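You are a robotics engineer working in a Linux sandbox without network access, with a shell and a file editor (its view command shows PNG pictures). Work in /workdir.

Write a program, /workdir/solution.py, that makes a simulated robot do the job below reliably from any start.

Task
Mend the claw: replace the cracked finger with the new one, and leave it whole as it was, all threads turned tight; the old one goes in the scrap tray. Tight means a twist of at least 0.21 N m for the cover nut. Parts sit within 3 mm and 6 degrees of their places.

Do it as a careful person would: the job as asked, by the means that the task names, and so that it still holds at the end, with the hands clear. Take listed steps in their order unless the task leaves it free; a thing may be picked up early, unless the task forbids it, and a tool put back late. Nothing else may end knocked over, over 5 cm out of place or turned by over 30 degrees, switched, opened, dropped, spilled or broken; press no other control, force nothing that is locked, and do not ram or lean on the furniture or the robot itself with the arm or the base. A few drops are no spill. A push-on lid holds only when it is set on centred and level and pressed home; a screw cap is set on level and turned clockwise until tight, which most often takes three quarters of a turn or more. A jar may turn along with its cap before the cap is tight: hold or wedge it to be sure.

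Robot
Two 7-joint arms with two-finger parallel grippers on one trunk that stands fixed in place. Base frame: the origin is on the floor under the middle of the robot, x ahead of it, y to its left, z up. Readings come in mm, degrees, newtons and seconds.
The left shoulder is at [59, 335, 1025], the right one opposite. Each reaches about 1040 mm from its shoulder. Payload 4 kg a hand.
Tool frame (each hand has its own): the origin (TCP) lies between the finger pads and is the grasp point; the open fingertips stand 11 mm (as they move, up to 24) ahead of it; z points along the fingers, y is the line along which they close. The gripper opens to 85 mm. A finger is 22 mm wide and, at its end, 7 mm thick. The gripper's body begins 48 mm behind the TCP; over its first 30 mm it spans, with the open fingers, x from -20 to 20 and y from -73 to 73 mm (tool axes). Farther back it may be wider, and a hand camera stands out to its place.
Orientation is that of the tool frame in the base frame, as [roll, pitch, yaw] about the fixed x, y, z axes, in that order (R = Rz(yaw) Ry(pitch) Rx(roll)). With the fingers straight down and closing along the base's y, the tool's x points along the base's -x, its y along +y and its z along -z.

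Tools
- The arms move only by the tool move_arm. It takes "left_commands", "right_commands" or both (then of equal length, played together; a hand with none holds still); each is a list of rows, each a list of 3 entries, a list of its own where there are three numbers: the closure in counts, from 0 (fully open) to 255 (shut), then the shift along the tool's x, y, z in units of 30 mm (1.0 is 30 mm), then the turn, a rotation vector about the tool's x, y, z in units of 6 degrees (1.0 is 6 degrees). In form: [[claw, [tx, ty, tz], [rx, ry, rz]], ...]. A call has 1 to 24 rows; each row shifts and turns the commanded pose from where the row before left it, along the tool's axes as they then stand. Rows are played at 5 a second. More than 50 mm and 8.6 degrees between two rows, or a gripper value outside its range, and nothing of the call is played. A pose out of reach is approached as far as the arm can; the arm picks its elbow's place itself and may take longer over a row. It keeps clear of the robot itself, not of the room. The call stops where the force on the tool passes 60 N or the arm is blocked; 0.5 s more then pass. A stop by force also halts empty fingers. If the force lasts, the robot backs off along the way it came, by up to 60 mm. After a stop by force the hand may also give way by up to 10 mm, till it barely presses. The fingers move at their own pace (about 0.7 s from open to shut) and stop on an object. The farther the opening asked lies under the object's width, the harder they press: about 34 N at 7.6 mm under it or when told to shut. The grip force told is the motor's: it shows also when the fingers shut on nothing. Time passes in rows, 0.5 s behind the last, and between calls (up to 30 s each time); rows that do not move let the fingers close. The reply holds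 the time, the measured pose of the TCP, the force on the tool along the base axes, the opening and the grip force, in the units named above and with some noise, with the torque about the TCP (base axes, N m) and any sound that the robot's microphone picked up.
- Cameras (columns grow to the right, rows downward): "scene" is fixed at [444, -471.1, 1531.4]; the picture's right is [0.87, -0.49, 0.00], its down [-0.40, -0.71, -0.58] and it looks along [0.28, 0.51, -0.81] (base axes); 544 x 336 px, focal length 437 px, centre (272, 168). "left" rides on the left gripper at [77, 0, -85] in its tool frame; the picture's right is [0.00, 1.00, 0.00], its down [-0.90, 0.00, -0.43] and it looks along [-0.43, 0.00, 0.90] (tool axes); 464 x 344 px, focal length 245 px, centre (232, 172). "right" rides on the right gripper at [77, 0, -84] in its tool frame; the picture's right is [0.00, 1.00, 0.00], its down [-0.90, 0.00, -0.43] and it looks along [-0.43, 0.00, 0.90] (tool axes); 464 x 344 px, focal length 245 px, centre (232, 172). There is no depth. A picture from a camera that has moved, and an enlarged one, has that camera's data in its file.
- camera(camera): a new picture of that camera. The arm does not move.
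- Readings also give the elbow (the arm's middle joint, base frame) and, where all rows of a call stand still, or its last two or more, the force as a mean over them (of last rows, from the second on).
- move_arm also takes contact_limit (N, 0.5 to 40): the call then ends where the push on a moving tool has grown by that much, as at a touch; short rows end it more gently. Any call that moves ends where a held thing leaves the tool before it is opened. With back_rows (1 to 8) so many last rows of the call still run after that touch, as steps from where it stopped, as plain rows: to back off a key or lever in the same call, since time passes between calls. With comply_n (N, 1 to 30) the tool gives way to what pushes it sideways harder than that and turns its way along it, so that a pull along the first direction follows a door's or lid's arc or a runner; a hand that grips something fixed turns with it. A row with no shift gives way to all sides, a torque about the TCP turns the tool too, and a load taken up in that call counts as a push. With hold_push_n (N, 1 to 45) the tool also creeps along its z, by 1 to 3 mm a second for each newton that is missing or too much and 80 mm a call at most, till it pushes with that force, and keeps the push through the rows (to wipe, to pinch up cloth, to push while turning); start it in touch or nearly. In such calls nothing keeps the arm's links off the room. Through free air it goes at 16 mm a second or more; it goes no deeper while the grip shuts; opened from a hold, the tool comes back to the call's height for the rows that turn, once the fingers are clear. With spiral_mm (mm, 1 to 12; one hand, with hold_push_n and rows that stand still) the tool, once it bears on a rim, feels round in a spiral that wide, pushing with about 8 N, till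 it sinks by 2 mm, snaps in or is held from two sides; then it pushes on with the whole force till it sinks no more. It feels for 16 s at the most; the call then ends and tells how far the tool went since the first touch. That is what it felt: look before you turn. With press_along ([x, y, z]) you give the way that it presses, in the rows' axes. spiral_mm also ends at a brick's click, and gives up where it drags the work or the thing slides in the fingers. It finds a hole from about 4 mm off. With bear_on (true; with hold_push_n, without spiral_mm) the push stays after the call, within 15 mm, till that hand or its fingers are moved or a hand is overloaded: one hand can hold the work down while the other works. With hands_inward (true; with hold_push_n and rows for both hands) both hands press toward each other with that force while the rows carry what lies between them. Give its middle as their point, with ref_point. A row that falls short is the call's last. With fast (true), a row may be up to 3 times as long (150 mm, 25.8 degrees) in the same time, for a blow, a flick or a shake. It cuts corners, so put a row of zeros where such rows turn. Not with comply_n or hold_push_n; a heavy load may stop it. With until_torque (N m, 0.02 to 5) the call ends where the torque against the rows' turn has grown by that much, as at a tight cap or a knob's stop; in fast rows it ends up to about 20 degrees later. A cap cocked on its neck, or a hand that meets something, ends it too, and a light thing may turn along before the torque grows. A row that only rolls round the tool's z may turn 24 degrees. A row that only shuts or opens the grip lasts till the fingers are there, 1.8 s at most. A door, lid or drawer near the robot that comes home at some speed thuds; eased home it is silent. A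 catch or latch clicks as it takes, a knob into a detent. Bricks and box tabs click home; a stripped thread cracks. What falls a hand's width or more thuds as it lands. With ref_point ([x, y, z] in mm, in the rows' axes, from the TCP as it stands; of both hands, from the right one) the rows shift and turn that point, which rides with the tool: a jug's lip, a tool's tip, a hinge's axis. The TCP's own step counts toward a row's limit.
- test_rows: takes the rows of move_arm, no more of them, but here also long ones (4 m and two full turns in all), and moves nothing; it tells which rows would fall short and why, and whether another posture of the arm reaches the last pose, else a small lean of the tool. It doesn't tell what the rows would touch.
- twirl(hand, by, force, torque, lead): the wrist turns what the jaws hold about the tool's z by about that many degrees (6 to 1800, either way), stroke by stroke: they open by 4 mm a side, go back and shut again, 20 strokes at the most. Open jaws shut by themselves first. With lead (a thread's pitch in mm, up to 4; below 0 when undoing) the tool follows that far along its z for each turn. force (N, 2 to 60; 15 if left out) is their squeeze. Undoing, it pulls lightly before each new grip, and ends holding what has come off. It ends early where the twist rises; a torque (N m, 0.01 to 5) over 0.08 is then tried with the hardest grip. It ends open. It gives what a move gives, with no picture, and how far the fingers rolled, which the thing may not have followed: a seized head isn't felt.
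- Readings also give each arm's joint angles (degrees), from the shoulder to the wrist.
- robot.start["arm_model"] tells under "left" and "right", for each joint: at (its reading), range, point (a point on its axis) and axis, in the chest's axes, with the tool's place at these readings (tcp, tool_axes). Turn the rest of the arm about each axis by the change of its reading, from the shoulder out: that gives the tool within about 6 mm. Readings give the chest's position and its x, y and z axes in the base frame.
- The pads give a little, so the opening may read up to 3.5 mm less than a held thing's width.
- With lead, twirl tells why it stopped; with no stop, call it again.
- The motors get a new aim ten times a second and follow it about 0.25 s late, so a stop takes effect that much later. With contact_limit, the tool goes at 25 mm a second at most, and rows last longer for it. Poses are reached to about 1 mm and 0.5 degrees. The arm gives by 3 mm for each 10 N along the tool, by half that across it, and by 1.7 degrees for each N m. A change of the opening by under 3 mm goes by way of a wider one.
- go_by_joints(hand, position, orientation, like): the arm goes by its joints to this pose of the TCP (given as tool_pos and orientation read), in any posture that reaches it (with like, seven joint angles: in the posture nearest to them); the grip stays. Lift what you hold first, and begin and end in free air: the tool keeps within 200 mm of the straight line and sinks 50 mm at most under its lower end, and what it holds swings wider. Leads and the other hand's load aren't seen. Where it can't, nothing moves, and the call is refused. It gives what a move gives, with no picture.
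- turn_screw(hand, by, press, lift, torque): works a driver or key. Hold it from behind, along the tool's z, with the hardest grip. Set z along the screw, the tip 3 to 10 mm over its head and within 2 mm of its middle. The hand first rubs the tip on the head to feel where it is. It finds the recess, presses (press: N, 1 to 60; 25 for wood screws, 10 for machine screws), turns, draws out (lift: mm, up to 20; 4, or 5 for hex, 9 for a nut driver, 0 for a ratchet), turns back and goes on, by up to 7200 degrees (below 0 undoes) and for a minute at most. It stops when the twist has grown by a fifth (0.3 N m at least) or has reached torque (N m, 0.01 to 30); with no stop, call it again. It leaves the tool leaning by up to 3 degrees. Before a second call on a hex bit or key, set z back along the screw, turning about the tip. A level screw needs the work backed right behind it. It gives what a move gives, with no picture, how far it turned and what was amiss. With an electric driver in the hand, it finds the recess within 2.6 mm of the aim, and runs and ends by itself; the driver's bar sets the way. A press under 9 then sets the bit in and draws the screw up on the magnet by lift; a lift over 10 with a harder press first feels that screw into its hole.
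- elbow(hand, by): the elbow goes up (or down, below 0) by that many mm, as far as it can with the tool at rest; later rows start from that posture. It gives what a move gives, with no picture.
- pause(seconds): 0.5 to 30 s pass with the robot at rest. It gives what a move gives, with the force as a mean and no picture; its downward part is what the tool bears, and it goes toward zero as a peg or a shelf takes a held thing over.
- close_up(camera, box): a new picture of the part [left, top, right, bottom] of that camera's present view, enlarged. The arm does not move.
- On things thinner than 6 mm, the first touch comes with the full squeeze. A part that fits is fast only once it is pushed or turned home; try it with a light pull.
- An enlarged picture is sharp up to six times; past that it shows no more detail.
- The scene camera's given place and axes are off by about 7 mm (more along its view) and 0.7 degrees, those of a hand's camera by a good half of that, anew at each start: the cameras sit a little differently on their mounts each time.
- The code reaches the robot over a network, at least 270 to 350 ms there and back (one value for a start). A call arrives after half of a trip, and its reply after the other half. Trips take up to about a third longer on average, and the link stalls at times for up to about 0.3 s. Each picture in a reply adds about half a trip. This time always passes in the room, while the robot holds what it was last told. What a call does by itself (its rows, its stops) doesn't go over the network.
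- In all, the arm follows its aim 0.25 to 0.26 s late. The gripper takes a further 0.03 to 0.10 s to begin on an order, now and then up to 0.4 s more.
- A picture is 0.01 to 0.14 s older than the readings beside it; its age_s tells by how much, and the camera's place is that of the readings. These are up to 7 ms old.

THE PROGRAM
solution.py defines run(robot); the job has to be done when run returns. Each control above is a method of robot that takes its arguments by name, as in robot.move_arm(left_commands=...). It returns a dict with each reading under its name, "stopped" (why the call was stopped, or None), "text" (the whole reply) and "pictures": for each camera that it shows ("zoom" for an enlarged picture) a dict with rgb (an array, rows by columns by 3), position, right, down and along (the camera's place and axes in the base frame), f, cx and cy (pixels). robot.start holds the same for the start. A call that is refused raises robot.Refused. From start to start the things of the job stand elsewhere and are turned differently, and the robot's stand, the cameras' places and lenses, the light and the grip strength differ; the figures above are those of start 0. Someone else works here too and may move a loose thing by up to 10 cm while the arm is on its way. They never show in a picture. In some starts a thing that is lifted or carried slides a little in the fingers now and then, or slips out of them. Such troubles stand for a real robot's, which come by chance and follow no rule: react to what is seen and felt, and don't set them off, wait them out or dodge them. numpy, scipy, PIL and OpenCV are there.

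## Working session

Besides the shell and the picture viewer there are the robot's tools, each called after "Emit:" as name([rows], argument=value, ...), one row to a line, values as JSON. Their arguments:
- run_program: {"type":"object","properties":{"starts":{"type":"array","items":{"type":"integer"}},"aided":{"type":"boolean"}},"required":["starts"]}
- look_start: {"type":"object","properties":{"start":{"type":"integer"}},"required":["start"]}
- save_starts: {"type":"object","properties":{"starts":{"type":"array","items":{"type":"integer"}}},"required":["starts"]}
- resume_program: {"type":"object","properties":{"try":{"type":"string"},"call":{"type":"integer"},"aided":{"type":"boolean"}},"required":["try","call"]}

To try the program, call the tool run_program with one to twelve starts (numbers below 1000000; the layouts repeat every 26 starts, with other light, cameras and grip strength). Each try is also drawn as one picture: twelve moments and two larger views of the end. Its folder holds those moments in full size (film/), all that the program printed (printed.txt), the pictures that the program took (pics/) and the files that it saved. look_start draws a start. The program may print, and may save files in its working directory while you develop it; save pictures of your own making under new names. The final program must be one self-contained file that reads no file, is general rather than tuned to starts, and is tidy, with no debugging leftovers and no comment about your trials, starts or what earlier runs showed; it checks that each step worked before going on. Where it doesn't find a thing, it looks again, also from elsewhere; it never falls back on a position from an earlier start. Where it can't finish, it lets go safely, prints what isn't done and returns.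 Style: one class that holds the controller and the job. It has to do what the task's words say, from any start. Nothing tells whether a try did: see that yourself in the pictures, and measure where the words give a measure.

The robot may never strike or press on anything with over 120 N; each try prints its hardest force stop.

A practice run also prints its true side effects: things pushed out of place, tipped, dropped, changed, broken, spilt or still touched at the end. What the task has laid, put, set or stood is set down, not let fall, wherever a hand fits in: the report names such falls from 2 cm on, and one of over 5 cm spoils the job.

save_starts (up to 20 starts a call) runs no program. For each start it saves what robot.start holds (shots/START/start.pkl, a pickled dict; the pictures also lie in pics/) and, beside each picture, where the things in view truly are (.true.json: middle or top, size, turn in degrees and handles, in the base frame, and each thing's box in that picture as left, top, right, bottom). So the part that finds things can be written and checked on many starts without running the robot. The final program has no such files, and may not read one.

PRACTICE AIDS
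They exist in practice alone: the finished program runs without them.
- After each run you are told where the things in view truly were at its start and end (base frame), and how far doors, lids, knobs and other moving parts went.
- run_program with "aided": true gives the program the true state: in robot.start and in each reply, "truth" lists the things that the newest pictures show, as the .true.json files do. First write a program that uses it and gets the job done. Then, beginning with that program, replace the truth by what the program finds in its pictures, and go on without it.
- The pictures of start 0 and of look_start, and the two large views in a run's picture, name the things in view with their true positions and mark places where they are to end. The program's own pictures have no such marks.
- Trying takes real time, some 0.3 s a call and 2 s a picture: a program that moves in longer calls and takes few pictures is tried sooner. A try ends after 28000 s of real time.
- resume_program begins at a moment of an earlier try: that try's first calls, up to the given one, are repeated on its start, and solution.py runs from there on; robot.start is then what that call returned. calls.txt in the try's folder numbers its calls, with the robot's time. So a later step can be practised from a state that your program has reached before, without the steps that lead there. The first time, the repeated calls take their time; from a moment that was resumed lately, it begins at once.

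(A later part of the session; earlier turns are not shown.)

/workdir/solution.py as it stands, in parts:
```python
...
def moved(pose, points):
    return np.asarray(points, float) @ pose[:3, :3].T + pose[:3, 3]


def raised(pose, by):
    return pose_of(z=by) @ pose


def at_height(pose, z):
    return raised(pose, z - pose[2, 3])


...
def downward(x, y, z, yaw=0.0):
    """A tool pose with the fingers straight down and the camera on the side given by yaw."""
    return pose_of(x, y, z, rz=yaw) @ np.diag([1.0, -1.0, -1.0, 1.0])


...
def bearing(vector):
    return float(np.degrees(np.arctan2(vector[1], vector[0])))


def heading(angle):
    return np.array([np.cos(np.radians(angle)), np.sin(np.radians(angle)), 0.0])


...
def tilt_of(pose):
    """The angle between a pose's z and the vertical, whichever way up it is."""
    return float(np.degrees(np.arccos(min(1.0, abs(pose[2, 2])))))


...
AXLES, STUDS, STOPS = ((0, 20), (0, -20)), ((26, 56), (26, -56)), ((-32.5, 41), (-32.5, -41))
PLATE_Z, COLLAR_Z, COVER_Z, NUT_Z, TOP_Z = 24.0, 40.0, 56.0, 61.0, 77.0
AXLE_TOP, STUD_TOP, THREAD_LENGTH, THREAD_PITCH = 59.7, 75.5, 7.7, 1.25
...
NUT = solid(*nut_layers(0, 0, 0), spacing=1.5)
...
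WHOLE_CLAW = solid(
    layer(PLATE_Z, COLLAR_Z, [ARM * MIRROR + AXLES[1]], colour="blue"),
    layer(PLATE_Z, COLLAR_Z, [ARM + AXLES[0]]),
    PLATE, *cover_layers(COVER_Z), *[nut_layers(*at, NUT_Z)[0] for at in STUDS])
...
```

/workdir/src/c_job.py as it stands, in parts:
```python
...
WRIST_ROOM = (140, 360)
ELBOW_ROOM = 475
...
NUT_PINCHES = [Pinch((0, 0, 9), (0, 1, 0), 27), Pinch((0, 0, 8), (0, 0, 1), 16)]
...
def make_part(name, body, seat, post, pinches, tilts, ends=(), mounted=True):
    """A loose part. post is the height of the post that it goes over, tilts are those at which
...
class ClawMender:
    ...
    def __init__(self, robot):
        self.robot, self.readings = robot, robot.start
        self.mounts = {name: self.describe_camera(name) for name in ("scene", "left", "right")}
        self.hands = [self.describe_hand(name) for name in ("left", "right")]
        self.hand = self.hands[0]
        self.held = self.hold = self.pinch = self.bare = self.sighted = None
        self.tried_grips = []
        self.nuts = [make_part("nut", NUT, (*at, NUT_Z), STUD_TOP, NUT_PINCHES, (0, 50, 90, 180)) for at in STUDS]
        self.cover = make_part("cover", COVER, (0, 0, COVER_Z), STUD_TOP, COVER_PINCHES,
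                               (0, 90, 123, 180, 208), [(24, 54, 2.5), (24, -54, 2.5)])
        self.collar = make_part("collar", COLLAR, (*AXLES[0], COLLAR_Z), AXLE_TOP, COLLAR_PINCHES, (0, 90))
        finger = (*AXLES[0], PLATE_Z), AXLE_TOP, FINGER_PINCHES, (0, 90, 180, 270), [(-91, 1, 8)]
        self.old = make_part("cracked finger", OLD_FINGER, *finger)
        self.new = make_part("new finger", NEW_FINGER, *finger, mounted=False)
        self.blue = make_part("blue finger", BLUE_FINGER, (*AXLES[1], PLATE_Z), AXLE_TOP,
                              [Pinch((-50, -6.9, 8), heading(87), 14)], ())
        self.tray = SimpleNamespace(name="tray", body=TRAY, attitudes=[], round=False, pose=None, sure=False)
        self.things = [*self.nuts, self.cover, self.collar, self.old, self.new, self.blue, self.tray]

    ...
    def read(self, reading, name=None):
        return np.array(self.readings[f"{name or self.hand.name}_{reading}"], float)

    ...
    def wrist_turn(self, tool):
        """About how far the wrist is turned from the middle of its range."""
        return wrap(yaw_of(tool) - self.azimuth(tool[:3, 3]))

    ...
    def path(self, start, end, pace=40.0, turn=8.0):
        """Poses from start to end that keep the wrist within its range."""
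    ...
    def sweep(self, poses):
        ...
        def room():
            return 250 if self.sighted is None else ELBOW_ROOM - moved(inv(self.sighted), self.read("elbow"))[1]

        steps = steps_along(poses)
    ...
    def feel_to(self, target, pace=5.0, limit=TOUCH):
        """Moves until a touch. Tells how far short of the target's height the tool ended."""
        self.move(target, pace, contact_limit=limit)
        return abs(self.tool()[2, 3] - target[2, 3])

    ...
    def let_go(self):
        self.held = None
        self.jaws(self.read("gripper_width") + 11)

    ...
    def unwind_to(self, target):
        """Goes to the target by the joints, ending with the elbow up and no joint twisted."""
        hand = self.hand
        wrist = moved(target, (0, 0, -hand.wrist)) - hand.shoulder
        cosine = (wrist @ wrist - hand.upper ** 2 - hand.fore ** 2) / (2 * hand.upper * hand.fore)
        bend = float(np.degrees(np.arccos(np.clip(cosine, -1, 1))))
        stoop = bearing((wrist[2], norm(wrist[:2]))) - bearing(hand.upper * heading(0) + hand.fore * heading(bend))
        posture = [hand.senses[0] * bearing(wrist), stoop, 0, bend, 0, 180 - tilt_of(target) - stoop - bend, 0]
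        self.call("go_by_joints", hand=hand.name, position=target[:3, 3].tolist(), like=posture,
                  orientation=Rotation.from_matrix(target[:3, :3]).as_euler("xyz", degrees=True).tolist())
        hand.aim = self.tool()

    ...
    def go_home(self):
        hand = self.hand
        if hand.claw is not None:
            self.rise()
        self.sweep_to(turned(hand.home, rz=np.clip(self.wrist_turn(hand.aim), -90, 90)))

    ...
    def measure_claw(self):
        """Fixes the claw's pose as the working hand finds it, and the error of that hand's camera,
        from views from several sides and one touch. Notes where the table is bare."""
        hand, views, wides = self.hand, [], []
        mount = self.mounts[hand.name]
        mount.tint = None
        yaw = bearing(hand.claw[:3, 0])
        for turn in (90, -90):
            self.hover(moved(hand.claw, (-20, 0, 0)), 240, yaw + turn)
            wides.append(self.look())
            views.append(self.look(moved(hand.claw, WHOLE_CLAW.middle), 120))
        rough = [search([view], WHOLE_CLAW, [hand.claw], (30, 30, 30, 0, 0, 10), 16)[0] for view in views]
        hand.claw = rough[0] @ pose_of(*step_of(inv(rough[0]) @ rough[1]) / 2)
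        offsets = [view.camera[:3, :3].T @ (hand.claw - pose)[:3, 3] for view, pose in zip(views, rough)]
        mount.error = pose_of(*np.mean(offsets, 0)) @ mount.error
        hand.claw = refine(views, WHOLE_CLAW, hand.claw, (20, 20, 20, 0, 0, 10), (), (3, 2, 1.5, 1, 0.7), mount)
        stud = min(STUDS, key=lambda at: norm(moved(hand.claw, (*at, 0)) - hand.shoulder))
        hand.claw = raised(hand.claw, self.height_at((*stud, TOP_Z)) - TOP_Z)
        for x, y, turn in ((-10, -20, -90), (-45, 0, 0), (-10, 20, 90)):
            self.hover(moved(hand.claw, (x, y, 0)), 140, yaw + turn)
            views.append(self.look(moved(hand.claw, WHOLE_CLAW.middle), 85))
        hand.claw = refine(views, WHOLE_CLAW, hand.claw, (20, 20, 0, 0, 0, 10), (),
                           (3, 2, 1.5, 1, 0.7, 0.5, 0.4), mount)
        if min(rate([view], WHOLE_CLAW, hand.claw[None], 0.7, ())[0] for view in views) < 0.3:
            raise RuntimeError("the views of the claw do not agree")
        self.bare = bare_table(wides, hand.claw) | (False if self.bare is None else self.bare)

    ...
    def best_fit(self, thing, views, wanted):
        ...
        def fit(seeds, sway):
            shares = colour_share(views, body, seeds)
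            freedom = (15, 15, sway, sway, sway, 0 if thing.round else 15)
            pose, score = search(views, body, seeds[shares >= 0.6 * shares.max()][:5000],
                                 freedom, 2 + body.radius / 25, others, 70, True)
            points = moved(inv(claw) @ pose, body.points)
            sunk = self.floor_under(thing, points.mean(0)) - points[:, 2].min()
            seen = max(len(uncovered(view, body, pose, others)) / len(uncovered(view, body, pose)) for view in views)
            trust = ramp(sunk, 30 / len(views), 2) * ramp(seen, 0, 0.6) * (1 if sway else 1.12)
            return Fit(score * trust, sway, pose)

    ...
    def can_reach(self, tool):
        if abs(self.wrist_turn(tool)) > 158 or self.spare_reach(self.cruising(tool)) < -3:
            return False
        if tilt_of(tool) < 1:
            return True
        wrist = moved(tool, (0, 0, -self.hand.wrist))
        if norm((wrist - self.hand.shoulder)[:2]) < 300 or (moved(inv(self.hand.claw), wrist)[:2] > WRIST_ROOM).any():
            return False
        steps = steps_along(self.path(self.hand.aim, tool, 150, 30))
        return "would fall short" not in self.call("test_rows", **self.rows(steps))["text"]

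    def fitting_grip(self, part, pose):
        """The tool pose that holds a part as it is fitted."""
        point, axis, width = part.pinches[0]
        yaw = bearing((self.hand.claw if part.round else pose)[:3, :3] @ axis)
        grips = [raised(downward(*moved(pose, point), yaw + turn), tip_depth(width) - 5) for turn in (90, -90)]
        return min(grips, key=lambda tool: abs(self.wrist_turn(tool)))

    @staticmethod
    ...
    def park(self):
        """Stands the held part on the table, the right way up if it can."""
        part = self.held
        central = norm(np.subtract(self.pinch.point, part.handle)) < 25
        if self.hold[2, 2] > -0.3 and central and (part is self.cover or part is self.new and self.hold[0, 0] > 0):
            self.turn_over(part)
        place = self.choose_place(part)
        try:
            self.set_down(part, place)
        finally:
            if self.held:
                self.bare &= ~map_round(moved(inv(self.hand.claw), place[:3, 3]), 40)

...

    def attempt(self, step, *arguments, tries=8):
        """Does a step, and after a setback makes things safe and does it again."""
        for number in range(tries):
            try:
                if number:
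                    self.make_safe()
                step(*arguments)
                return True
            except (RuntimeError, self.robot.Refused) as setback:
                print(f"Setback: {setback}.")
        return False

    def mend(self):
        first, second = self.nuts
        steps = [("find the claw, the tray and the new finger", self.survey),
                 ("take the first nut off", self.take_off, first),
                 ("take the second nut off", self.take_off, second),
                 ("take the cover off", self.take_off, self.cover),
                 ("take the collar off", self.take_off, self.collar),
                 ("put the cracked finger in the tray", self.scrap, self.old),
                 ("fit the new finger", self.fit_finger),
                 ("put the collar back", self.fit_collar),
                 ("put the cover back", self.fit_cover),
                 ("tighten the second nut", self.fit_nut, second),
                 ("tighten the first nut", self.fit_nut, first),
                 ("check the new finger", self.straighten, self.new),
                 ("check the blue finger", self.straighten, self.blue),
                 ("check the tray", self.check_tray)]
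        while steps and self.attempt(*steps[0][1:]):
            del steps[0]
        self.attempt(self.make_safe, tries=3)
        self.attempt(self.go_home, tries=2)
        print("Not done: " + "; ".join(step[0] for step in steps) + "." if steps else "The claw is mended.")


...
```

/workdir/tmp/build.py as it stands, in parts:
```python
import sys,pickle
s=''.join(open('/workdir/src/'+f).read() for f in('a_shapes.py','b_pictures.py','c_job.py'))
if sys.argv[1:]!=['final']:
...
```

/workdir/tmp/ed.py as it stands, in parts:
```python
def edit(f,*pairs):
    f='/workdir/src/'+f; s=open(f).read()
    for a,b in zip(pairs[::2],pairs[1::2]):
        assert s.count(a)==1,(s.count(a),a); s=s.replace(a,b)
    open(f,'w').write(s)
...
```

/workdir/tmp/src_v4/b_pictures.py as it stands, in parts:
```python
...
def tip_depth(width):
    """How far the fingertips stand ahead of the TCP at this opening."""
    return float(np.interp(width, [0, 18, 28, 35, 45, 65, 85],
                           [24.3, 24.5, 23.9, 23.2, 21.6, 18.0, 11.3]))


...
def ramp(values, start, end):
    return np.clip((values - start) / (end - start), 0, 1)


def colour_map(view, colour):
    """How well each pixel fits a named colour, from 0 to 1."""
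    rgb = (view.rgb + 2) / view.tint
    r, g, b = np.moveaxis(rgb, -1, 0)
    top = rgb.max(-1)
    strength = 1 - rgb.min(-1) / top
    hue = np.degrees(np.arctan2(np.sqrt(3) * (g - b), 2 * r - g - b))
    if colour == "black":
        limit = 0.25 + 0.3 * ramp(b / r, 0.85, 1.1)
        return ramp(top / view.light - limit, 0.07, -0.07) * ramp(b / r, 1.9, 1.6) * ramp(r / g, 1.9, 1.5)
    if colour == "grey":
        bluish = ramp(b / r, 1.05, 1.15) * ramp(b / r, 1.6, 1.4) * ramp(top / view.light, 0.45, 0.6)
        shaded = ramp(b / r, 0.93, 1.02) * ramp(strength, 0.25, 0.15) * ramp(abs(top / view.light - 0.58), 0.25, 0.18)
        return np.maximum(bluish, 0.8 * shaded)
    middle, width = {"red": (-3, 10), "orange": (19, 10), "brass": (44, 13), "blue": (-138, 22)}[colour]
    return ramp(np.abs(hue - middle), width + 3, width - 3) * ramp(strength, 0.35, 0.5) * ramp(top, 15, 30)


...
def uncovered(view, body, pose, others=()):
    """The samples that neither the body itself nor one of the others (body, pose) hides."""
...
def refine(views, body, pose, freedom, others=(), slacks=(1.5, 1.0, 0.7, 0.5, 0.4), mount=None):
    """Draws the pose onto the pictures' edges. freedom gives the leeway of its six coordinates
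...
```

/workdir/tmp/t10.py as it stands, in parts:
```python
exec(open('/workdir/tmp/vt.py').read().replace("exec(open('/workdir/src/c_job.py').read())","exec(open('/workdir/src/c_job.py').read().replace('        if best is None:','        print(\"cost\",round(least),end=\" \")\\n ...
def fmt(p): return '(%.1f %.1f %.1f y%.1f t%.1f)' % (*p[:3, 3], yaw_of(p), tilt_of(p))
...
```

```bash
cd /workdir && cat tmp/ed.py && python - <<'E'
import sys; sys.path.insert(0,'/workdir/tmp')
from ed import *
edit('b_pictures.py',
'''        bluish = ramp(b / r, 1.05, 1.15) * ramp(b / r, 1.6, 1.4) * ramp(top / view.light, 0.45, 0.6)
        shaded = ramp(b / r, 0.93, 1.02) * ramp(strength, 0.25, 0.15) * ramp(abs(top / view.light - 0.58), 0.25, 0.18)
''','''        level = top / view.light
        bluish = ramp(b / r, 1.05, 1.15) * ramp(b / r, 1.6, 1.4) * ramp(level, 0.45, 0.6)
        shaded = ramp(b / r, 0.93, 1.02) * ramp(strength, 0.25, 0.15) * ramp(abs(level - 0.58), 0.25, 0.18)
''')
edit('c_job.py',
'''        self.nuts = [make_part("nut", NUT, (*at, NUT_Z), STUD_TOP, NUT_PINCHES, (0, 50, 90, 180)) for at in STUDS]
''','''        self.nuts = [make_part("nut", NUT, (*at, NUT_Z), STUD_TOP, NUT_PINCHES, (0, 50, 90, 180))
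                     for at in STUDS]
''',
'''            return 250 if self.sighted is None else ELBOW_ROOM - moved(inv(self.sighted), self.read("elbow"))[1]
''','''            if self.sighted is None:
                return 250
            return ELBOW_ROOM - moved(inv(self.sighted), self.read("elbow"))[1]
''',
'''        stoop = bearing((wrist[2], norm(wrist[:2]))) - bearing(hand.upper * heading(0) + hand.fore * heading(bend))
        posture = [hand.senses[0] * bearing(wrist), stoop, 0, bend, 0, 180 - tilt_of(target) - stoop - bend, 0]
''','''        chord = hand.upper * heading(0) + hand.fore * heading(bend)
        stoop = bearing((wrist[2], norm(wrist[:2]))) - bearing(chord)
        flex = 180 - tilt_of(target) - stoop - bend
        posture = [hand.senses[0] * bearing(wrist), stoop, 0, bend, 0, flex, 0]
''',
'''        hand.claw = refine(views, WHOLE_CLAW, hand.claw, (20, 20, 20, 0, 0, 10), (), (3, 2, 1.5, 1, 0.7), mount)
''','''        hand.claw = refine(views, WHOLE_CLAW, hand.claw, (20, 20, 20, 0, 0, 10), (),
                           (3, 2, 1.5, 1, 0.7), mount)
''',
'''            seen = max(len(uncovered(view, body, pose, others)) / len(uncovered(view, body, pose)) for view in views)
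''','''            seen = max(len(uncovered(view, body, pose, others)) / max(len(uncovered(view, body, pose)), 1)
                       for view in views)
''',
'''        if norm((wrist - self.hand.shoulder)[:2]) < 300 or (moved(inv(self.hand.claw), wrist)[:2] > WRIST_ROOM).any():
            return False
''','''        cramped = norm((wrist - self.hand.shoulder)[:2]) < 300
        if cramped or (moved(inv(self.hand.claw), wrist)[:2] > WRIST_ROOM).any():
            return False
''',
'''        grips = [raised(downward(*moved(pose, point), yaw + turn), tip_depth(width) - 5) for turn in (90, -90)]
        return min(grips, key=lambda tool: abs(self.wrist_turn(tool)))
''','''        grips = [downward(*moved(pose, point), yaw + turn) for turn in (90, -90)]
        return raised(min(grips, key=lambda tool: abs(self.wrist_turn(tool))), tip_depth(width) - 5)
''',
'''        if self.hold[2, 2] > -0.3 and central and (part is self.cover or part is self.new and self.hold[0, 0] > 0):
''','''        end_is_free = part is self.cover or (part is self.new and self.hold[0, 0] > 0)
        if self.hold[2, 2] > -0.3 and central and end_is_free:
''',
'''            except (RuntimeError, self.robot.Refused) as setback:
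''','''            except (RuntimeError, ValueError, self.robot.Refused) as setback:
''',
'''    def attempt(self, step, *arguments, tries=8):
''','''    def withdraw(self):
        """Clears the hands. A part that is still held is first lowered onto what is under it."""
        if self.held:
            self.feel_to(at_height(self.hand.aim, self.hand.claw[2, 3] + 10))
            self.let_go()
        self.go_home()

    def attempt(self, step, *arguments, tries=8):
''',
'''        self.attempt(self.go_home, tries=2)
''','''        self.attempt(self.withdraw, tries=2)
''')
E
python tmp/build.py final && cp -r src tmp/src_v5 && python -c "import solution" && awk 'length>110' solution.py
```

```text
def edit(f,*pairs):
    f='/workdir/src/'+f; s=open(f).read()
    for a,b in zip(pairs[::2],pairs[1::2]):
        assert s.count(a)==1,(s.count(a),a); s=s.replace(a,b)
    open(f,'w').write(s)
def redo(f,name,text):
    "replace the def of this name (up to the next def/comment at the same depth)"
    import re
    f='/workdir/src/'+f; s=open(f).read()
    m=re.search(r'^( *)def %s\(.*?\n(?=\n+ {0,%d}(def |# --|@|class |[A-Z_]+[ ,]))'%(name,4 if '\n    def %s('%name in s else 0),s+'\n\ndef ',re.S|re.M); assert m,name
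    s=s[:m.start()]+text.lstrip('\n')+s[m.end():] if text else s[:m.start()]+s[m.end():].lstrip('\n')
    open(f,'w').write(s)
```

Emit:
run_program(starts=[52,33,34,37,41,42,44,45,46,48,28,31], aided=false)

```text
start 52: the program ran to its end; ended at 1458 s after 664 calls; force stops 0; side effects: none; picture: runs/025_start52/film.png
truly, at the start (base frame, mm): blue finger middle [622.0, -58.0, 772.0], turned -90.0 degrees; new finger middle [727.0, 102.0, 748.0], turned 123.0 degrees; brass collar middle [666.0, -20.0, 788.0], turned -90.0 degrees; brass collar middle [666.0, -60.0, 788.0], turned -90.0 degrees; claw cover middle [679.0, -40.0, 807.0], turned -90.0 degrees; cover nut middle [692.0, 16.0, 809.0], turned -90.0 degrees; cover nut middle [692.0, -96.0, 809.0], turned -90.0 degrees; cracked finger middle [624.0, -23.0, 772.0], turned -90.0 degrees; scrap top [679.0, -181.0, 744.0], turned -93.0 degrees; scrap tray middle [679.0, -181.0, 752.0], turned -93.0 degrees; door lever middle [389.0, 522.0, 1021.0], turned to -0.0 degrees (shut 0.0, open 40.0); purple t-shirt middle [662.0, -504.0, 764.0], its own corners (two of the hem, then the upper outer ends) [[594.0, -515.0, 741.0], [619.0, -512.0, 742.0], [695.0, -549.0, 741.0], [587.0, -395.0, 741.0]], the middle of its top edge [708.0, -454.0, 742.0], 20% lying open
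truly, at the end (base frame, mm): pinion middle [701.0, -20.0, 772.0], turned -77.0 degrees; blue finger middle [622.0, -56.0, 772.0], turned -93.0 degrees; new finger middle [624.0, -24.0, 772.0], turned -89.0 degrees; brass collar middle [666.0, -20.0, 788.0], turned 178.0 degrees; brass collar middle [666.0, -60.0, 788.0], turned -92.0 degrees; claw cover middle [602.0, 169.0, 750.0], turned -167.0 degrees; cover nut middle [594.0, 80.0, 748.0], turned -67.0 degrees; cover nut middle [688.0, -318.0, 748.0], turned -105.0 degrees; cracked finger middle [681.0, -180.0, 752.0], turned -95.0 degrees; scrap top [679.0, -181.0, 744.0], turned -93.0 degrees; scrap tray middle [679.0, -181.0, 752.0], turned -93.0 degrees; door middle [100.0, 522.0, 999.0], turned to 0.0 degrees (shut 0.0, open 100.0)
truly, parts that move: door lever turns from 0 (shut) to 40 (open) degrees: -0 at the start, -0 to -0 on the way, -0 at the end; door turns from 0 (shut) to 100 (open) degrees: 0 at the start, 0 to 0 on the way, 0 at the end
Setback: the cover slipped out of the fingers.
Setback: the cover slipped out of the fingers.
Setback: the cover cannot be taken squarely.
Setback: the cover cannot be taken squarely.
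Setback: the cover cannot be taken squarely.
Setback: the cover cannot be taken squarely.
Setback: the cover cannot be taken squarely.
Setback: the cover slipped out of the fingers.
Not done: put the cover back; tighten the second nut; tighten the first nut; check the new finger; check the blue finger; check the tray.

start 33: the program ran to its end; ended at 2917 s after 722 calls; force stops 0; side effects: gr cover on the floor; picture: runs/025_start33/film.png
truly, at the start (base frame, mm): pinion middle [701.0, -20.0, 772.0], turned -75.0 degrees; blue finger middle [622.0, -58.0, 772.0], turned -90.0 degrees; new finger middle [677.0, 114.0, 748.0], turned 26.0 degrees; brass collar middle [666.0, -60.0, 788.0], turned -90.0 degrees; claw cover middle [679.0, -40.0, 807.0], turned -90.0 degrees; cover nut middle [692.0, 16.0, 809.0], turned -90.0 degrees; cover nut middle [692.0, -96.0, 809.0], turned -90.0 degrees; cracked finger middle [624.0, -23.0, 772.0], turned -90.0 degrees; scrap top [698.0, -260.0, 744.0], turned -90.0 degrees
truly, at the end (base frame, mm): pinion middle [701.0, -20.0, 772.0], turned -76.0 degrees; blue finger middle [623.0, -57.0, 772.0], turned -91.0 degrees; new finger middle [624.0, -24.0, 772.0], turned -88.0 degrees; brass collar middle [666.0, -20.0, 788.0], turned -107.0 degrees; brass collar middle [666.0, -61.0, 788.0], turned -91.0 degrees; claw cover middle [377.0, -120.0, 10.0], turned -129.0 degrees; cover nut middle [585.0, 70.0, 748.0], turned -67.0 degrees; cover nut middle [556.0, -138.0, 748.0], turned -58.0 degrees; cracked finger middle [700.0, -259.0, 752.0], turned -92.0 degrees; scrap top [698.0, -260.0, 744.0], turned -90.0 degrees; door middle [100.0, 522.0, 999.0], turned to 0.0 degrees (shut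 0.0, open 100.0)
truly, parts that move: door turns from 0 (shut) to 100 (open) degrees: 0 at the start, 0 to 0 on the way, 0 at the end
Setback: the cover was not found.
Setback: the cover was not found.
Setback: the cover was not found.
Setback: the cover was not found.
Setback: the cover was not found.
Setback: the cover was not found.
Setback: the cover was not found.
Setback: the cover was not found.
Not done: put the cover back; tighten the second nut; tighten the first nut; check the new finger; check the blue finger; check the tray.

start 34: the program ran to its end; ended at 1044 s after 445 calls; force stops 0; side effects: none; picture: runs/025_start34/film.png
truly, at the start (base frame, mm): blue finger middle [622.0, -8.0, 772.0], turned -90.0 degrees; new finger middle [821.0, -21.0, 748.0], turned 37.0 degrees; brass collar middle [666.0, 30.0, 788.0], turned -90.0 degrees; brass collar middle [666.0, -10.0, 788.0], turned -90.0 degrees; claw cover middle [679.0, 10.0, 807.0], turned -90.0 degrees; cover nut middle [692.0, 66.0, 809.0], turned -90.0 degrees; cover nut middle [692.0, -46.0, 809.0], turned -90.0 degrees; cracked finger middle [624.0, 27.0, 772.0], turned -90.0 degrees; scrap top [698.0, -210.0, 744.0], turned -90.0 degrees; scrap tray middle [698.0, -210.0, 752.0], turned -90.0 degrees; purple t-shirt middle [662.0, -454.0, 764.0], its own corners (two of the hem, then the upper outer ends) [[594.0, -465.0, 741.0], [619.0, -462.0, 742.0], [695.0, -499.0, 741.0], [587.0, -345.0, 741.0]], the middle of its top edge [708.0, -404.0, 742.0], 20% lying open; door lever middle [389.0, 572.0, 1021.0], turned to -0.0 degrees (shut 0.0, open 40.0)
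truly, at the end (base frame, mm): pinion middle [701.0, 30.0, 772.0], turned -75.0 degrees; blue finger middle [622.0, -8.0, 772.0], turned -90.0 degrees; new finger middle [624.0, 27.0, 772.0], turned -90.0 degrees; brass collar middle [666.0, 30.0, 788.0], turned 166.0 degrees; brass collar middle [666.0, -10.0, 788.0], turned -90.0 degrees; claw cover middle [679.0, 9.0, 807.0], turned -90.0 degrees; cover nut middle [692.0, 66.0, 809.0], turned -93.0 degrees; cover nut middle [692.0, -46.0, 809.0], turned -135.0 degrees; cracked finger middle [699.0, -210.0, 752.0], turned -93.0 degrees; scrap top [698.0, -210.0, 744.0], turned -90.0 degrees; door lever middle [389.0, 572.0, 1021.0], turned to -0.0 degrees (shut 0.0, open 40.0); scrap tray middle [698.0, -210.0, 752.0], turned -90.0 degrees; purple t-shirt middle [662.0, -454.0, 764.0], its own corners (two of the hem, then the upper outer ends) [[594.0, -465.0, 741.0], [619.0, -462.0, 742.0], [695.0, -499.0, 741.0], [587.0, -345.0, 741.0]], the middle of its top edge [708.0, -404.0, 742.0], 20% lying open
truly, parts that move: door lever turns from 0 (shut) to 40 (open) degrees: -0 at the start, -0 to -0 on the way, -0 at the end
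Setback: the place for the new finger is not free.
Setback: the fingers missed the nut.
The claw is mended.

start 37: the program ran to its end; ended at 821 s after 365 calls; force stops 0; side effects: none; picture: runs/025_start37/film.png
truly, at the start (base frame, mm): pinion middle [446.0, -545.0, 772.0], turned -120.0 degrees; blue finger middle [364.0, -516.0, 772.0], turned -135.0 degrees; new finger middle [681.0, -358.0, 748.0], turned 145.0 degrees; brass collar middle [393.0, -549.0, 788.0], turned -135.0 degrees; claw cover middle [416.0, -544.0, 807.0], turned -135.0 degrees; cover nut middle [465.0, -513.0, 809.0], turned -135.0 degrees; cover nut middle [386.0, -593.0, 809.0], turned -135.0 degrees; cracked finger middle [390.0, -493.0, 772.0], turned -135.0 degrees; scrap top [274.0, -713.0, 744.0], turned -135.0 degrees; door lever middle [609.0, 59.0, 1021.0], turned to -0.0 degrees (shut 0.0, open 40.0); door middle [404.0, 263.0, 999.0], turned to 0.0 degrees (shut 0.0, open 100.0); scrap tray middle [274.0, -713.0, 752.0], turned -135.0 degrees; leaflet middle [571.0, -801.0, 873.0], turned -141.0 degrees
truly, at the end (base frame, mm): pinion middle [446.0, -545.0, 772.0], turned -121.0 degrees; blue finger middle [364.0, -516.0, 772.0], turned -136.0 degrees; new finger middle [389.0, -494.0, 772.0], turned -133.0 degrees; brass collar middle [393.0, -549.0, 788.0], turned -136.0 degrees; claw cover middle [417.0, -544.0, 807.0], turned -135.0 degrees; cover nut middle [465.0, -513.0, 809.0], turned 165.0 degrees; cover nut middle [386.0, -593.0, 809.0], turned -164.0 degrees; cracked finger middle [275.0, -713.0, 752.0], turned -137.0 degrees; scrap top [274.0, -713.0, 744.0], turned -135.0 degrees; door middle [404.0, 263.0, 999.0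], turned to 0.0 degrees (shut 0.0, open 100.0); door lever middle [609.0, 59.0, 1021.0], turned to -0.0 degrees (shut 0.0, open 40.0); scrap tray middle [274.0, -713.0, 752.0], turned -135.0 degrees; leaflet middle [571.0, -801.0, 873.0], turned -141.0 degrees
truly, parts that move: door lever turns from 0 (shut) to 40 (open) degrees: -0 at the start, -0 to -0 on the way, -0 at the end; door turns from 0 (shut) to 100 (open) degrees: 0 at the start, 0 to 0 on the way, 0 at the end
Setback: something is in the way of the cracked finger.
The claw is mended.

start 41: the program ran to its end; ended at 1232 s after 495 calls; force stops 0; side effects: none; picture: runs/025_start41/film.png
truly, at the start (base frame, mm): blue finger middle [622.0, -58.0, 772.0], turned -90.0 degrees; new finger middle [669.0, 278.0, 748.0], turned 99.0 degrees; brass collar middle [666.0, -20.0, 788.0], turned -90.0 degrees; claw cover middle [679.0, -40.0, 807.0], turned -90.0 degrees; cover nut middle [692.0, 16.0, 809.0], turned -90.0 degrees; cover nut middle [692.0, -96.0, 809.0], turned -90.0 degrees; cracked finger middle [624.0, -23.0, 772.0], turned -90.0 degrees; scrap top [698.0, -260.0, 744.0], turned -90.0 degrees; door lever middle [389.0, 522.0, 1021.0], turned to -0.0 degrees (shut 0.0, open 40.0); scrap tray middle [698.0, -260.0, 752.0], turned -90.0 degrees; purple t-shirt middle [662.0, -504.0, 764.0], its own corners (two of the hem, then the upper outer ends) [[594.0, -515.0, 741.0], [619.0, -512.0, 742.0], [695.0, -549.0, 741.0], [587.0, -395.0, 741.0]], the middle of its top edge [708.0, -454.0, 742.0], 20% lying open
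truly, at the end (base frame, mm): blue finger middle [622.0, -56.0, 772.0], turned -92.0 degrees; new finger middle [624.0, -24.0, 772.0], turned -89.0 degrees; brass collar middle [666.0, -20.0, 788.0], turned -166.0 degrees; brass collar middle [666.0, -60.0, 788.0], turned -92.0 degrees; claw cover middle [679.0, -40.0, 807.0], turned -90.0 degrees; cover nut middle [692.0, 16.0, 809.0], turned -48.0 degrees; cover nut middle [692.0, -96.0, 809.0], turned -110.0 degrees; cracked finger middle [700.0, -259.0, 752.0], turned -94.0 degrees; scrap top [698.0, -260.0, 744.0], turned -90.0 degrees; door lever middle [389.0, 522.0, 1021.0], turned to -0.0 degrees (shut 0.0, open 40.0); scrap tray middle [698.0, -260.0, 752.0], turned -90.0 degrees; door middle [100.0, 522.0, 999.0], turned to 0.0 degrees (shut 0.0, open 100.0); purple t-shirt middle [662.0, -504.0, 764.0], its own corners (two of the hem, then the upper outer ends) [[594.0, -515.0, 741.0], [619.0, -512.0, 742.0], [695.0, -549.0, 741.0], [587.0, -395.0, 741.0]], the middle of its top edge [708.0, -454.0, 742.0], 20% lying open
truly, parts that move: door lever turns from 0 (shut) to 40 (open) degrees: -0 at the start, -0 to -0 on the way, -0 at the end; door turns from 0 (shut) to 100 (open) degrees: 0 at the start, 0 to 0 on the way, 0 at the end
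Setback: the cracked finger slipped out of the fingers.
Setback: the cover slipped out of the fingers.
Setback: the cover slipped out of the fingers.
Setback: the nut is not where it was.
The claw is mended.

start 42: the program ran to its end; ended at 917 s after 394 calls; force stops 0; side effects: none; picture: runs/025_start42/film.png
truly, at the start (base frame, mm): blue finger middle [622.0, 399.0, 772.0], turned -45.0 degrees; new finger middle [465.0, 505.0, 748.0], turned -91.0 degrees; brass collar middle [626.0, 457.0, 788.0], turned -45.0 degrees; claw cover middle [650.0, 452.0, 807.0], turned -45.0 degrees; cover nut middle [619.0, 501.0, 809.0], turned -45.0 degrees; cover nut middle [699.0, 421.0, 809.0], turned -45.0 degrees; cracked finger middle [599.0, 425.0, 772.0], turned -45.0 degrees; scrap top [819.0, 310.0, 744.0], turned -45.0 degrees; door lever middle [47.0, 644.0, 1021.0], turned to -0.0 degrees (shut 0.0, open 40.0); door middle [-157.0, 440.0, 999.0], turned to 0.0 degrees (shut 0.0, open 100.0)
truly, at the end (base frame, mm): pinion middle [651.0, 482.0, 772.0], turned -30.0 degrees; blue finger middle [622.0, 399.0, 772.0], turned -45.0 degrees; new finger middle [599.0, 425.0, 772.0], turned -45.0 degrees; claw cover middle [650.0, 451.0, 807.0], turned -45.0 degrees; cover nut middle [619.0, 501.0, 809.0], turned -32.0 degrees; cover nut middle [699.0, 421.0, 809.0], turned -50.0 degrees; cracked finger middle [779.0, 291.0, 752.0], turned -49.0 degrees; scrap top [819.0, 310.0, 744.0], turned -45.0 degrees; door lever middle [47.0, 644.0, 1021.0], turned to -0.0 degrees (shut 0.0, open 40.0)
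truly, parts that move: door lever turns from 0 (shut) to 40 (open) degrees: -0 at the start, -0 to -0 on the way, -0 at the end; door turns from 0 (shut) to 100 (open) degrees: 0 at the start, 0 to 0 on the way, 0 at the end
Setback: the nut slipped out of the fingers.
The claw is mended.

start 44: the program ran to its end; ended at 846 s after 367 calls; force stops 0; side effects: none; picture: runs/025_start44/film.png
truly, at the start (base frame, mm): blue finger middle [587.0, 435.0, 772.0], turned -45.0 degrees; new finger middle [467.0, 511.0, 748.0], turned -60.0 degrees; brass collar middle [619.0, 464.0, 788.0], turned -45.0 degrees; claw cover middle [614.0, 487.0, 807.0], turned -45.0 degrees; cover nut middle [584.0, 536.0, 809.0], turned -45.0 degrees; cover nut middle [663.0, 457.0, 809.0], turned -45.0 degrees; cracked finger middle [563.0, 461.0, 772.0], turned -45.0 degrees; scrap top [730.0, 399.0, 744.0], turned 152.0 degrees
truly, at the end (base frame, mm): pinion middle [616.0, 517.0, 772.0], turned -30.0 degrees; blue finger middle [587.0, 435.0, 772.0], turned -45.0 degrees; new finger middle [563.0, 461.0, 772.0], turned -45.0 degrees; claw cover middle [614.0, 487.0, 807.0], turned -45.0 degrees; cover nut middle [584.0, 536.0, 809.0], turned -62.0 degrees; cover nut middle [663.0, 457.0, 809.0], turned -28.0 degrees; cracked finger middle [730.0, 399.0, 752.0], turned -31.0 degrees; scrap top [730.0, 399.0, 744.0], turned 152.0 degrees; door lever middle [12.0, 679.0, 1021.0], turned to -0.0 degrees (shut 0.0, open 40.0)
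truly, parts that move: door lever turns from 0 (shut) to 40 (open) degrees: -0 at the start, -0 to -0 on the way, -0 at the end
The claw is mended.

start 45: the program ran to its end; ended at 813 s after 369 calls; force stops 0; side effects: none; picture: runs/025_start45/film.png
truly, at the start (base frame, mm): pinion middle [581.0, 411.0, 772.0], turned -30.0 degrees; blue finger middle [551.0, 329.0, 772.0], turned -45.0 degrees; new finger middle [485.0, 505.0, 748.0], turned 175.0 degrees; brass collar middle [584.0, 358.0, 788.0], turned -45.0 degrees; claw cover middle [579.0, 381.0, 807.0], turned -45.0 degrees; cover nut middle [549.0, 430.0, 809.0], turned -45.0 degrees; cover nut middle [628.0, 351.0, 809.0], turned -45.0 degrees; cracked finger middle [528.0, 355.0, 772.0], turned -45.0 degrees; scrap top [634.0, 259.0, 744.0], turned 126.0 degrees; leaflet middle [789.0, 642.0, 873.0], turned -53.0 degrees
truly, at the end (base frame, mm): blue finger middle [551.0, 329.0, 772.0], turned -45.0 degrees; new finger middle [528.0, 354.0, 772.0], turned -45.0 degrees; brass collar middle [584.0, 358.0, 788.0], turned -45.0 degrees; claw cover middle [579.0, 381.0, 807.0], turned -45.0 degrees; cover nut middle [549.0, 430.0, 809.0], turned -19.0 degrees; cover nut middle [628.0, 351.0, 809.0], turned -99.0 degrees; cracked finger middle [633.0, 259.0, 752.0], turned -58.0 degrees; scrap top [634.0, 259.0, 744.0], turned 126.0 degrees; door lever middle [-24.0, 573.0, 1021.0], turned to -0.0 degrees (shut 0.0, open 40.0)
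truly, parts that move: door lever turns from 0 (shut) to 40 (open) degrees: -0 at the start, -0 to -0 on the way, -0 at the end
The claw is mended.

start 46: the program ran to its end; ended at 921 s after 398 calls; force stops 0; side effects: none; picture: runs/025_start46/film.png
truly, at the start (base frame, mm): blue finger middle [622.0, -58.0, 772.0], turned -90.0 degrees; new finger middle [650.0, 134.0, 748.0], turned -174.0 degrees; brass collar middle [666.0, -20.0, 788.0], turned -90.0 degrees; brass collar middle [666.0, -60.0, 788.0], turned -90.0 degrees; claw cover middle [679.0, -40.0, 807.0], turned -90.0 degrees; cover nut middle [692.0, 16.0, 809.0], turned -90.0 degrees; cover nut middle [692.0, -96.0, 809.0], turned -90.0 degrees; cracked finger middle [624.0, -23.0, 772.0], turned -90.0 degrees; scrap top [698.0, -260.0, 744.0], turned -90.0 degrees; scrap tray middle [698.0, -260.0, 752.0], turned -90.0 degrees; purple t-shirt middle [662.0, -504.0, 764.0], its own corners (two of the hem, then the upper outer ends) [[594.0, -515.0, 741.0], [619.0, -512.0, 742.0], [695.0, -549.0, 741.0], [587.0, -395.0, 741.0]], the middle of its top edge [708.0, -454.0, 742.0], 20% lying open
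truly, at the end (base frame, mm): pinion middle [701.0, -20.0, 772.0], turned -75.0 degrees; blue finger middle [622.0, -58.0, 772.0], turned -90.0 degrees; new finger middle [624.0, -23.0, 772.0], turned -90.0 degrees; brass collar middle [666.0, -20.0, 788.0], turned 148.0 degrees; brass collar middle [666.0, -60.0, 788.0], turned -90.0 degrees; claw cover middle [679.0, -40.0, 807.0], turned -90.0 degrees; cover nut middle [692.0, 16.0, 809.0], turned -148.0 degrees; cover nut middle [692.0, -96.0, 809.0], turned -106.0 degrees; cracked finger middle [699.0, -259.0, 752.0], turned -92.0 degrees; scrap top [698.0, -260.0, 744.0], turned -90.0 degrees; door lever middle [389.0, 522.0, 1021.0], turned to -0.0 degrees (shut 0.0, open 40.0); door middle [100.0, 522.0, 999.0], turned to 0.0 degrees (shut 0.0, open 100.0); scrap tray middle [698.0, -260.0, 752.0], turned -90.0 degrees
truly, parts that move: door turns from 0 (shut) to 100 (open) degrees: 0 at the start, 0 to 0 on the way, 0 at the end; door lever turns from 0 (shut) to 40 (open) degrees: -0 at the start, -0 to -0 on the way, -0 at the end
The claw is mended.

start 48: the program ran to its end; ended at 807 s after 359 calls; force stops 0; side effects: none; picture: runs/025_start48/film.png
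truly, at the start (base frame, mm): pinion middle [482.0, -581.0, 772.0], turned -120.0 degrees; blue finger middle [399.0, -551.0, 772.0], turned -135.0 degrees; new finger middle [614.0, -467.0, 748.0], turned -20.0 degrees; claw cover middle [452.0, -579.0, 807.0], turned -135.0 degrees; cover nut middle [501.0, -549.0, 809.0], turned -135.0 degrees; cover nut middle [421.0, -628.0, 809.0], turned -135.0 degrees; cracked finger middle [425.0, -528.0, 772.0], turned -135.0 degrees; scrap top [386.0, -692.0, 744.0], turned 44.0 degrees; door lever middle [644.0, 24.0, 1021.0], turned to -0.0 degrees (shut 0.0, open 40.0); door middle [440.0, 228.0, 999.0], turned to 0.0 degrees (shut 0.0, open 100.0); scrap tray middle [386.0, -692.0, 752.0], turned 44.0 degrees
truly, at the end (base frame, mm): pinion middle [482.0, -581.0, 772.0], turned -120.0 degrees; blue finger middle [399.0, -551.0, 772.0], turned -135.0 degrees; new finger middle [425.0, -528.0, 772.0], turned -135.0 degrees; claw cover middle [452.0, -579.0, 807.0], turned -135.0 degrees; cover nut middle [501.0, -549.0, 809.0], turned 171.0 degrees; cover nut middle [421.0, -628.0, 809.0], turned -119.0 degrees; cracked finger middle [388.0, -693.0, 752.0], turned -141.0 degrees; scrap top [386.0, -692.0, 744.0], turned 44.0 degrees; door middle [440.0, 228.0, 999.0], turned to 0.0 degrees (shut 0.0, open 100.0); door lever middle [644.0, 24.0, 1021.0], turned to -0.0 degrees (shut 0.0, open 40.0); scrap tray middle [386.0, -692.0, 752.0], turned 44.0 degrees
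truly, parts that move: door lever turns from 0 (shut) to 40 (open) degrees: -0 at the start, -0 to -0 on the way, -0 at the end; door turns from 0 (shut) to 100 (open) degrees: 0 at the start, 0 to 0 on the way, 0 at the end
Setback: the fingers missed the collar.
The claw is mended.

start 28: the program ran to its end; ended at 1017 s after 412 calls; force stops 0; side effects: none; picture: runs/025_start28/film.png
truly, at the start (base frame, mm): blue finger middle [622.0, 42.0, 772.0], turned -90.0 degrees; new finger middle [577.0, -19.0, 748.0], turned 20.0 degrees; brass collar middle [666.0, 80.0, 788.0], turned -90.0 degrees; brass collar middle [666.0, 40.0, 788.0], turned -90.0 degrees; claw cover middle [679.0, 60.0, 807.0], turned -90.0 degrees; cover nut middle [692.0, 116.0, 809.0], turned -90.0 degrees; cover nut middle [692.0, 4.0, 809.0], turned -90.0 degrees; cracked finger middle [624.0, 77.0, 772.0], turned -90.0 degrees; scrap top [698.0, -160.0, 744.0], turned -90.0 degrees; scrap tray middle [698.0, -160.0, 752.0], turned -90.0 degrees; door lever middle [389.0, 622.0, 1021.0], turned to -0.0 degrees (shut 0.0, open 40.0)
truly, at the end (base frame, mm): pinion middle [701.0, 80.0, 772.0], turned -75.0 degrees; blue finger middle [622.0, 43.0, 772.0], turned -91.0 degrees; new finger middle [624.0, 77.0, 772.0], turned -89.0 degrees; brass collar middle [666.0, 40.0, 788.0], turned -91.0 degrees; claw cover middle [679.0, 60.0, 807.0], turned -90.0 degrees; cover nut middle [692.0, 116.0, 809.0], turned -81.0 degrees; cover nut middle [692.0, 4.0, 809.0], turned -87.0 degrees; cracked finger middle [698.0, -159.0, 752.0], turned -93.0 degrees; scrap top [698.0, -160.0, 744.0], turned -90.0 degrees; door lever middle [389.0, 622.0, 1021.0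], turned to -0.0 degrees (shut 0.0, open 40.0)
truly, parts that move: door lever turns from 0 (shut) to 40 (open) degrees: -0 at the start, -0 to -0 on the way, -0 at the end
Setback: something is in the way of the cracked finger.
The claw is mended.

start 31: the program ran to its end; ended at 863 s after 380 calls; force stops 0; side effects: none; picture: runs/025_start31/film.png
truly, at the start (base frame, mm): pinion middle [581.0, 411.0, 772.0], turned -30.0 degrees; blue finger middle [551.0, 329.0, 772.0], turned -45.0 degrees; new finger middle [351.0, 629.0, 748.0], turned 28.0 degrees; claw cover middle [579.0, 381.0, 807.0], turned -45.0 degrees; cover nut middle [549.0, 430.0, 809.0], turned -45.0 degrees; cover nut middle [628.0, 351.0, 809.0], turned -45.0 degrees; cracked finger middle [528.0, 355.0, 772.0], turned -45.0 degrees; scrap top [748.0, 239.0, 744.0], turned -45.0 degrees; leaflet middle [689.0, 625.0, 873.0], turned -44.0 degrees
truly, at the end (base frame, mm): pinion middle [581.0, 411.0, 772.0], turned -30.0 degrees; blue finger middle [551.0, 329.0, 772.0], turned -45.0 degrees; new finger middle [528.0, 355.0, 772.0], turned -45.0 degrees; claw cover middle [579.0, 381.0, 807.0], turned -45.0 degrees; cover nut middle [549.0, 430.0, 809.0], turned -8.0 degrees; cover nut middle [628.0, 351.0, 809.0], turned -19.0 degrees; cracked finger middle [748.0, 240.0, 752.0], turned -47.0 degrees; scrap top [748.0, 239.0, 744.0], turned -45.0 degrees; door lever middle [-24.0, 573.0, 1021.0], turned to -0.0 degrees (shut 0.0, open 40.0); leaflet middle [689.0, 625.0, 873.0], turned -44.0 degrees
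truly, parts that move: door lever turns from 0 (shut) to 40 (open) degrees: -0 at the start, -0 to -0 on the way, -0 at the end
Setback: the nut slipped out of the fingers.
The claw is mended.
```

```bash
cd /workdir; ls runs/025_start33 runs/025_start33/film; ls runs/025_start33/pics | grep png | head -80 | xargs; head -5 runs/025_start33/calls.txt | cut -c1-200; ls runs/025_start52/pics | grep png | xargs
```

```text
runs/025_start33:
calls.txt
film
film.png
pics
printed.txt
solution.py

runs/025_start33/film:
00_0s.png
01_47s.png
02_149s.png
03_245s.png
04_381s.png
05_591s.png
06_938s.png
07_1188s.png
08_1464s.png
09_1819s.png
10_2519s.png
11_2917s.png
000_left.png 000_right.png 000_scene.png 006_scene.png 007_zoom.png 014_left.png 016_zoom.png 019_left.png 020_zoom.png 026_zoom.png 029_zoom.png 031_zoom.png 036_right.png 037_zoom.png 040_right.png 041_zoom.png 047_zoom.png 050_zoom.png 052_zoom.png 055_right.png 057_zoom.png 060_zoom.png 063_right.png 068_zoom.png 071_zoom.png 176_zoom.png 181_zoom.png 193_zoom.png 197_zoom.png 207_zoom.png 212_zoom.png 216_zoom.png 222_zoom.png 224_zoom.png 230_zoom.png 234_zoom.png 246_zoom.png 248_zoom.png 250_zoom.png 252_zoom.png 257_zoom.png 269_zoom.png 274_right.png 276_right.png 278_zoom.png 281_zoom.png 283_right.png 286_right.png 288_zoom.png 290_zoom.png 297_left.png 300_zoom.png 302_zoom.png 308_right.png 310_zoom.png 312_zoom.png 318_left.png 321_right.png 323_zoom.png 325_zoom.png 331_left.png 334_zoom.png 336_zoom.png 339_right.png 342_right.png 345_right.png 347_right.png 349_right.png 352_zoom.png 354_zoom.png 359_left.png 362_zoom.png 364_zoom.png 370_right.png 372_zoom.png 374_zoom.png 378_left.png 382_right.png 384_zoom.png 386_zoom.png
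1 2.0 s move_arm
2 3.3 s move_arm
3 5.3 s move_arm
4 6.6 s move_arm
5 7.0 s camera
000_left.png 000_right.png 000_scene.png 006_scene.png 007_zoom.png 016_left.png 017_zoom.png 020_left.png 021_zoom.png 027_zoom.png 030_zoom.png 032_zoom.png 037_right.png 038_zoom.png 041_right.png 042_zoom.png 048_zoom.png 051_zoom.png 053_zoom.png 056_right.png 058_zoom.png 061_zoom.png 063_right.png 070_zoom.png 072_zoom.png 178_zoom.png 182_zoom.png 194_zoom.png 198_zoom.png 210_zoom.png 215_zoom.png 219_zoom.png 225_zoom.png 228_zoom.png 235_zoom.png 253_left.png 255_zoom.png 258_zoom.png 261_zoom.png 265_zoom.png 279_zoom.png 288_zoom.png 290_zoom.png 292_zoom.png 294_zoom.png 298_zoom.png 309_zoom.png 312_zoom.png 316_zoom.png 325_zoom.png 329_zoom.png 334_left.png 336_zoom.png 339_zoom.png 341_zoom.png 345_zoom.png 355_zoom.png 359_zoom.png 367_zoom.png 372_zoom.png 380_zoom.png 384_zoom.png 389_left.png 392_zoom.png 394_zoom.png 396_zoom.png 400_zoom.png 410_zoom.png 414_zoom.png 422_zoom.png 426_zoom.png 435_zoom.png 439_zoom.png 447_zoom.png 451_zoom.png 460_zoom.png 464_zoom.png 472_zoom.png 476_zoom.png 485_zoom.png 489_zoom.png 497_zoom.png 501_zoom.png 510_zoom.png 514_zoom.png 522_zoom.png 526_zoom.png 534_zoom.png 539_zoom.png 547_zoom.png 551_zoom.png 559_zoom.png 563_zoom.png 572_zoom.png 576_zoom.png 584_zoom.png 588_zoom.png 596_zoom.png 600_zoom.png 609_zoom.png 613_zoom.png 621_zoom.png 625_zoom.png 633_zoom.png 638_zoom.png 646_zoom.png 650_zoom.png 658_zoom.png 662_zoom.png 670_zoom.png 675_zoom.png 683_left.png 685_zoom.png 687_zoom.png 689_zoom.png 693_zoom.png 702_zoom.png 706_zoom.png 714_zoom.png 718_zoom.png
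```

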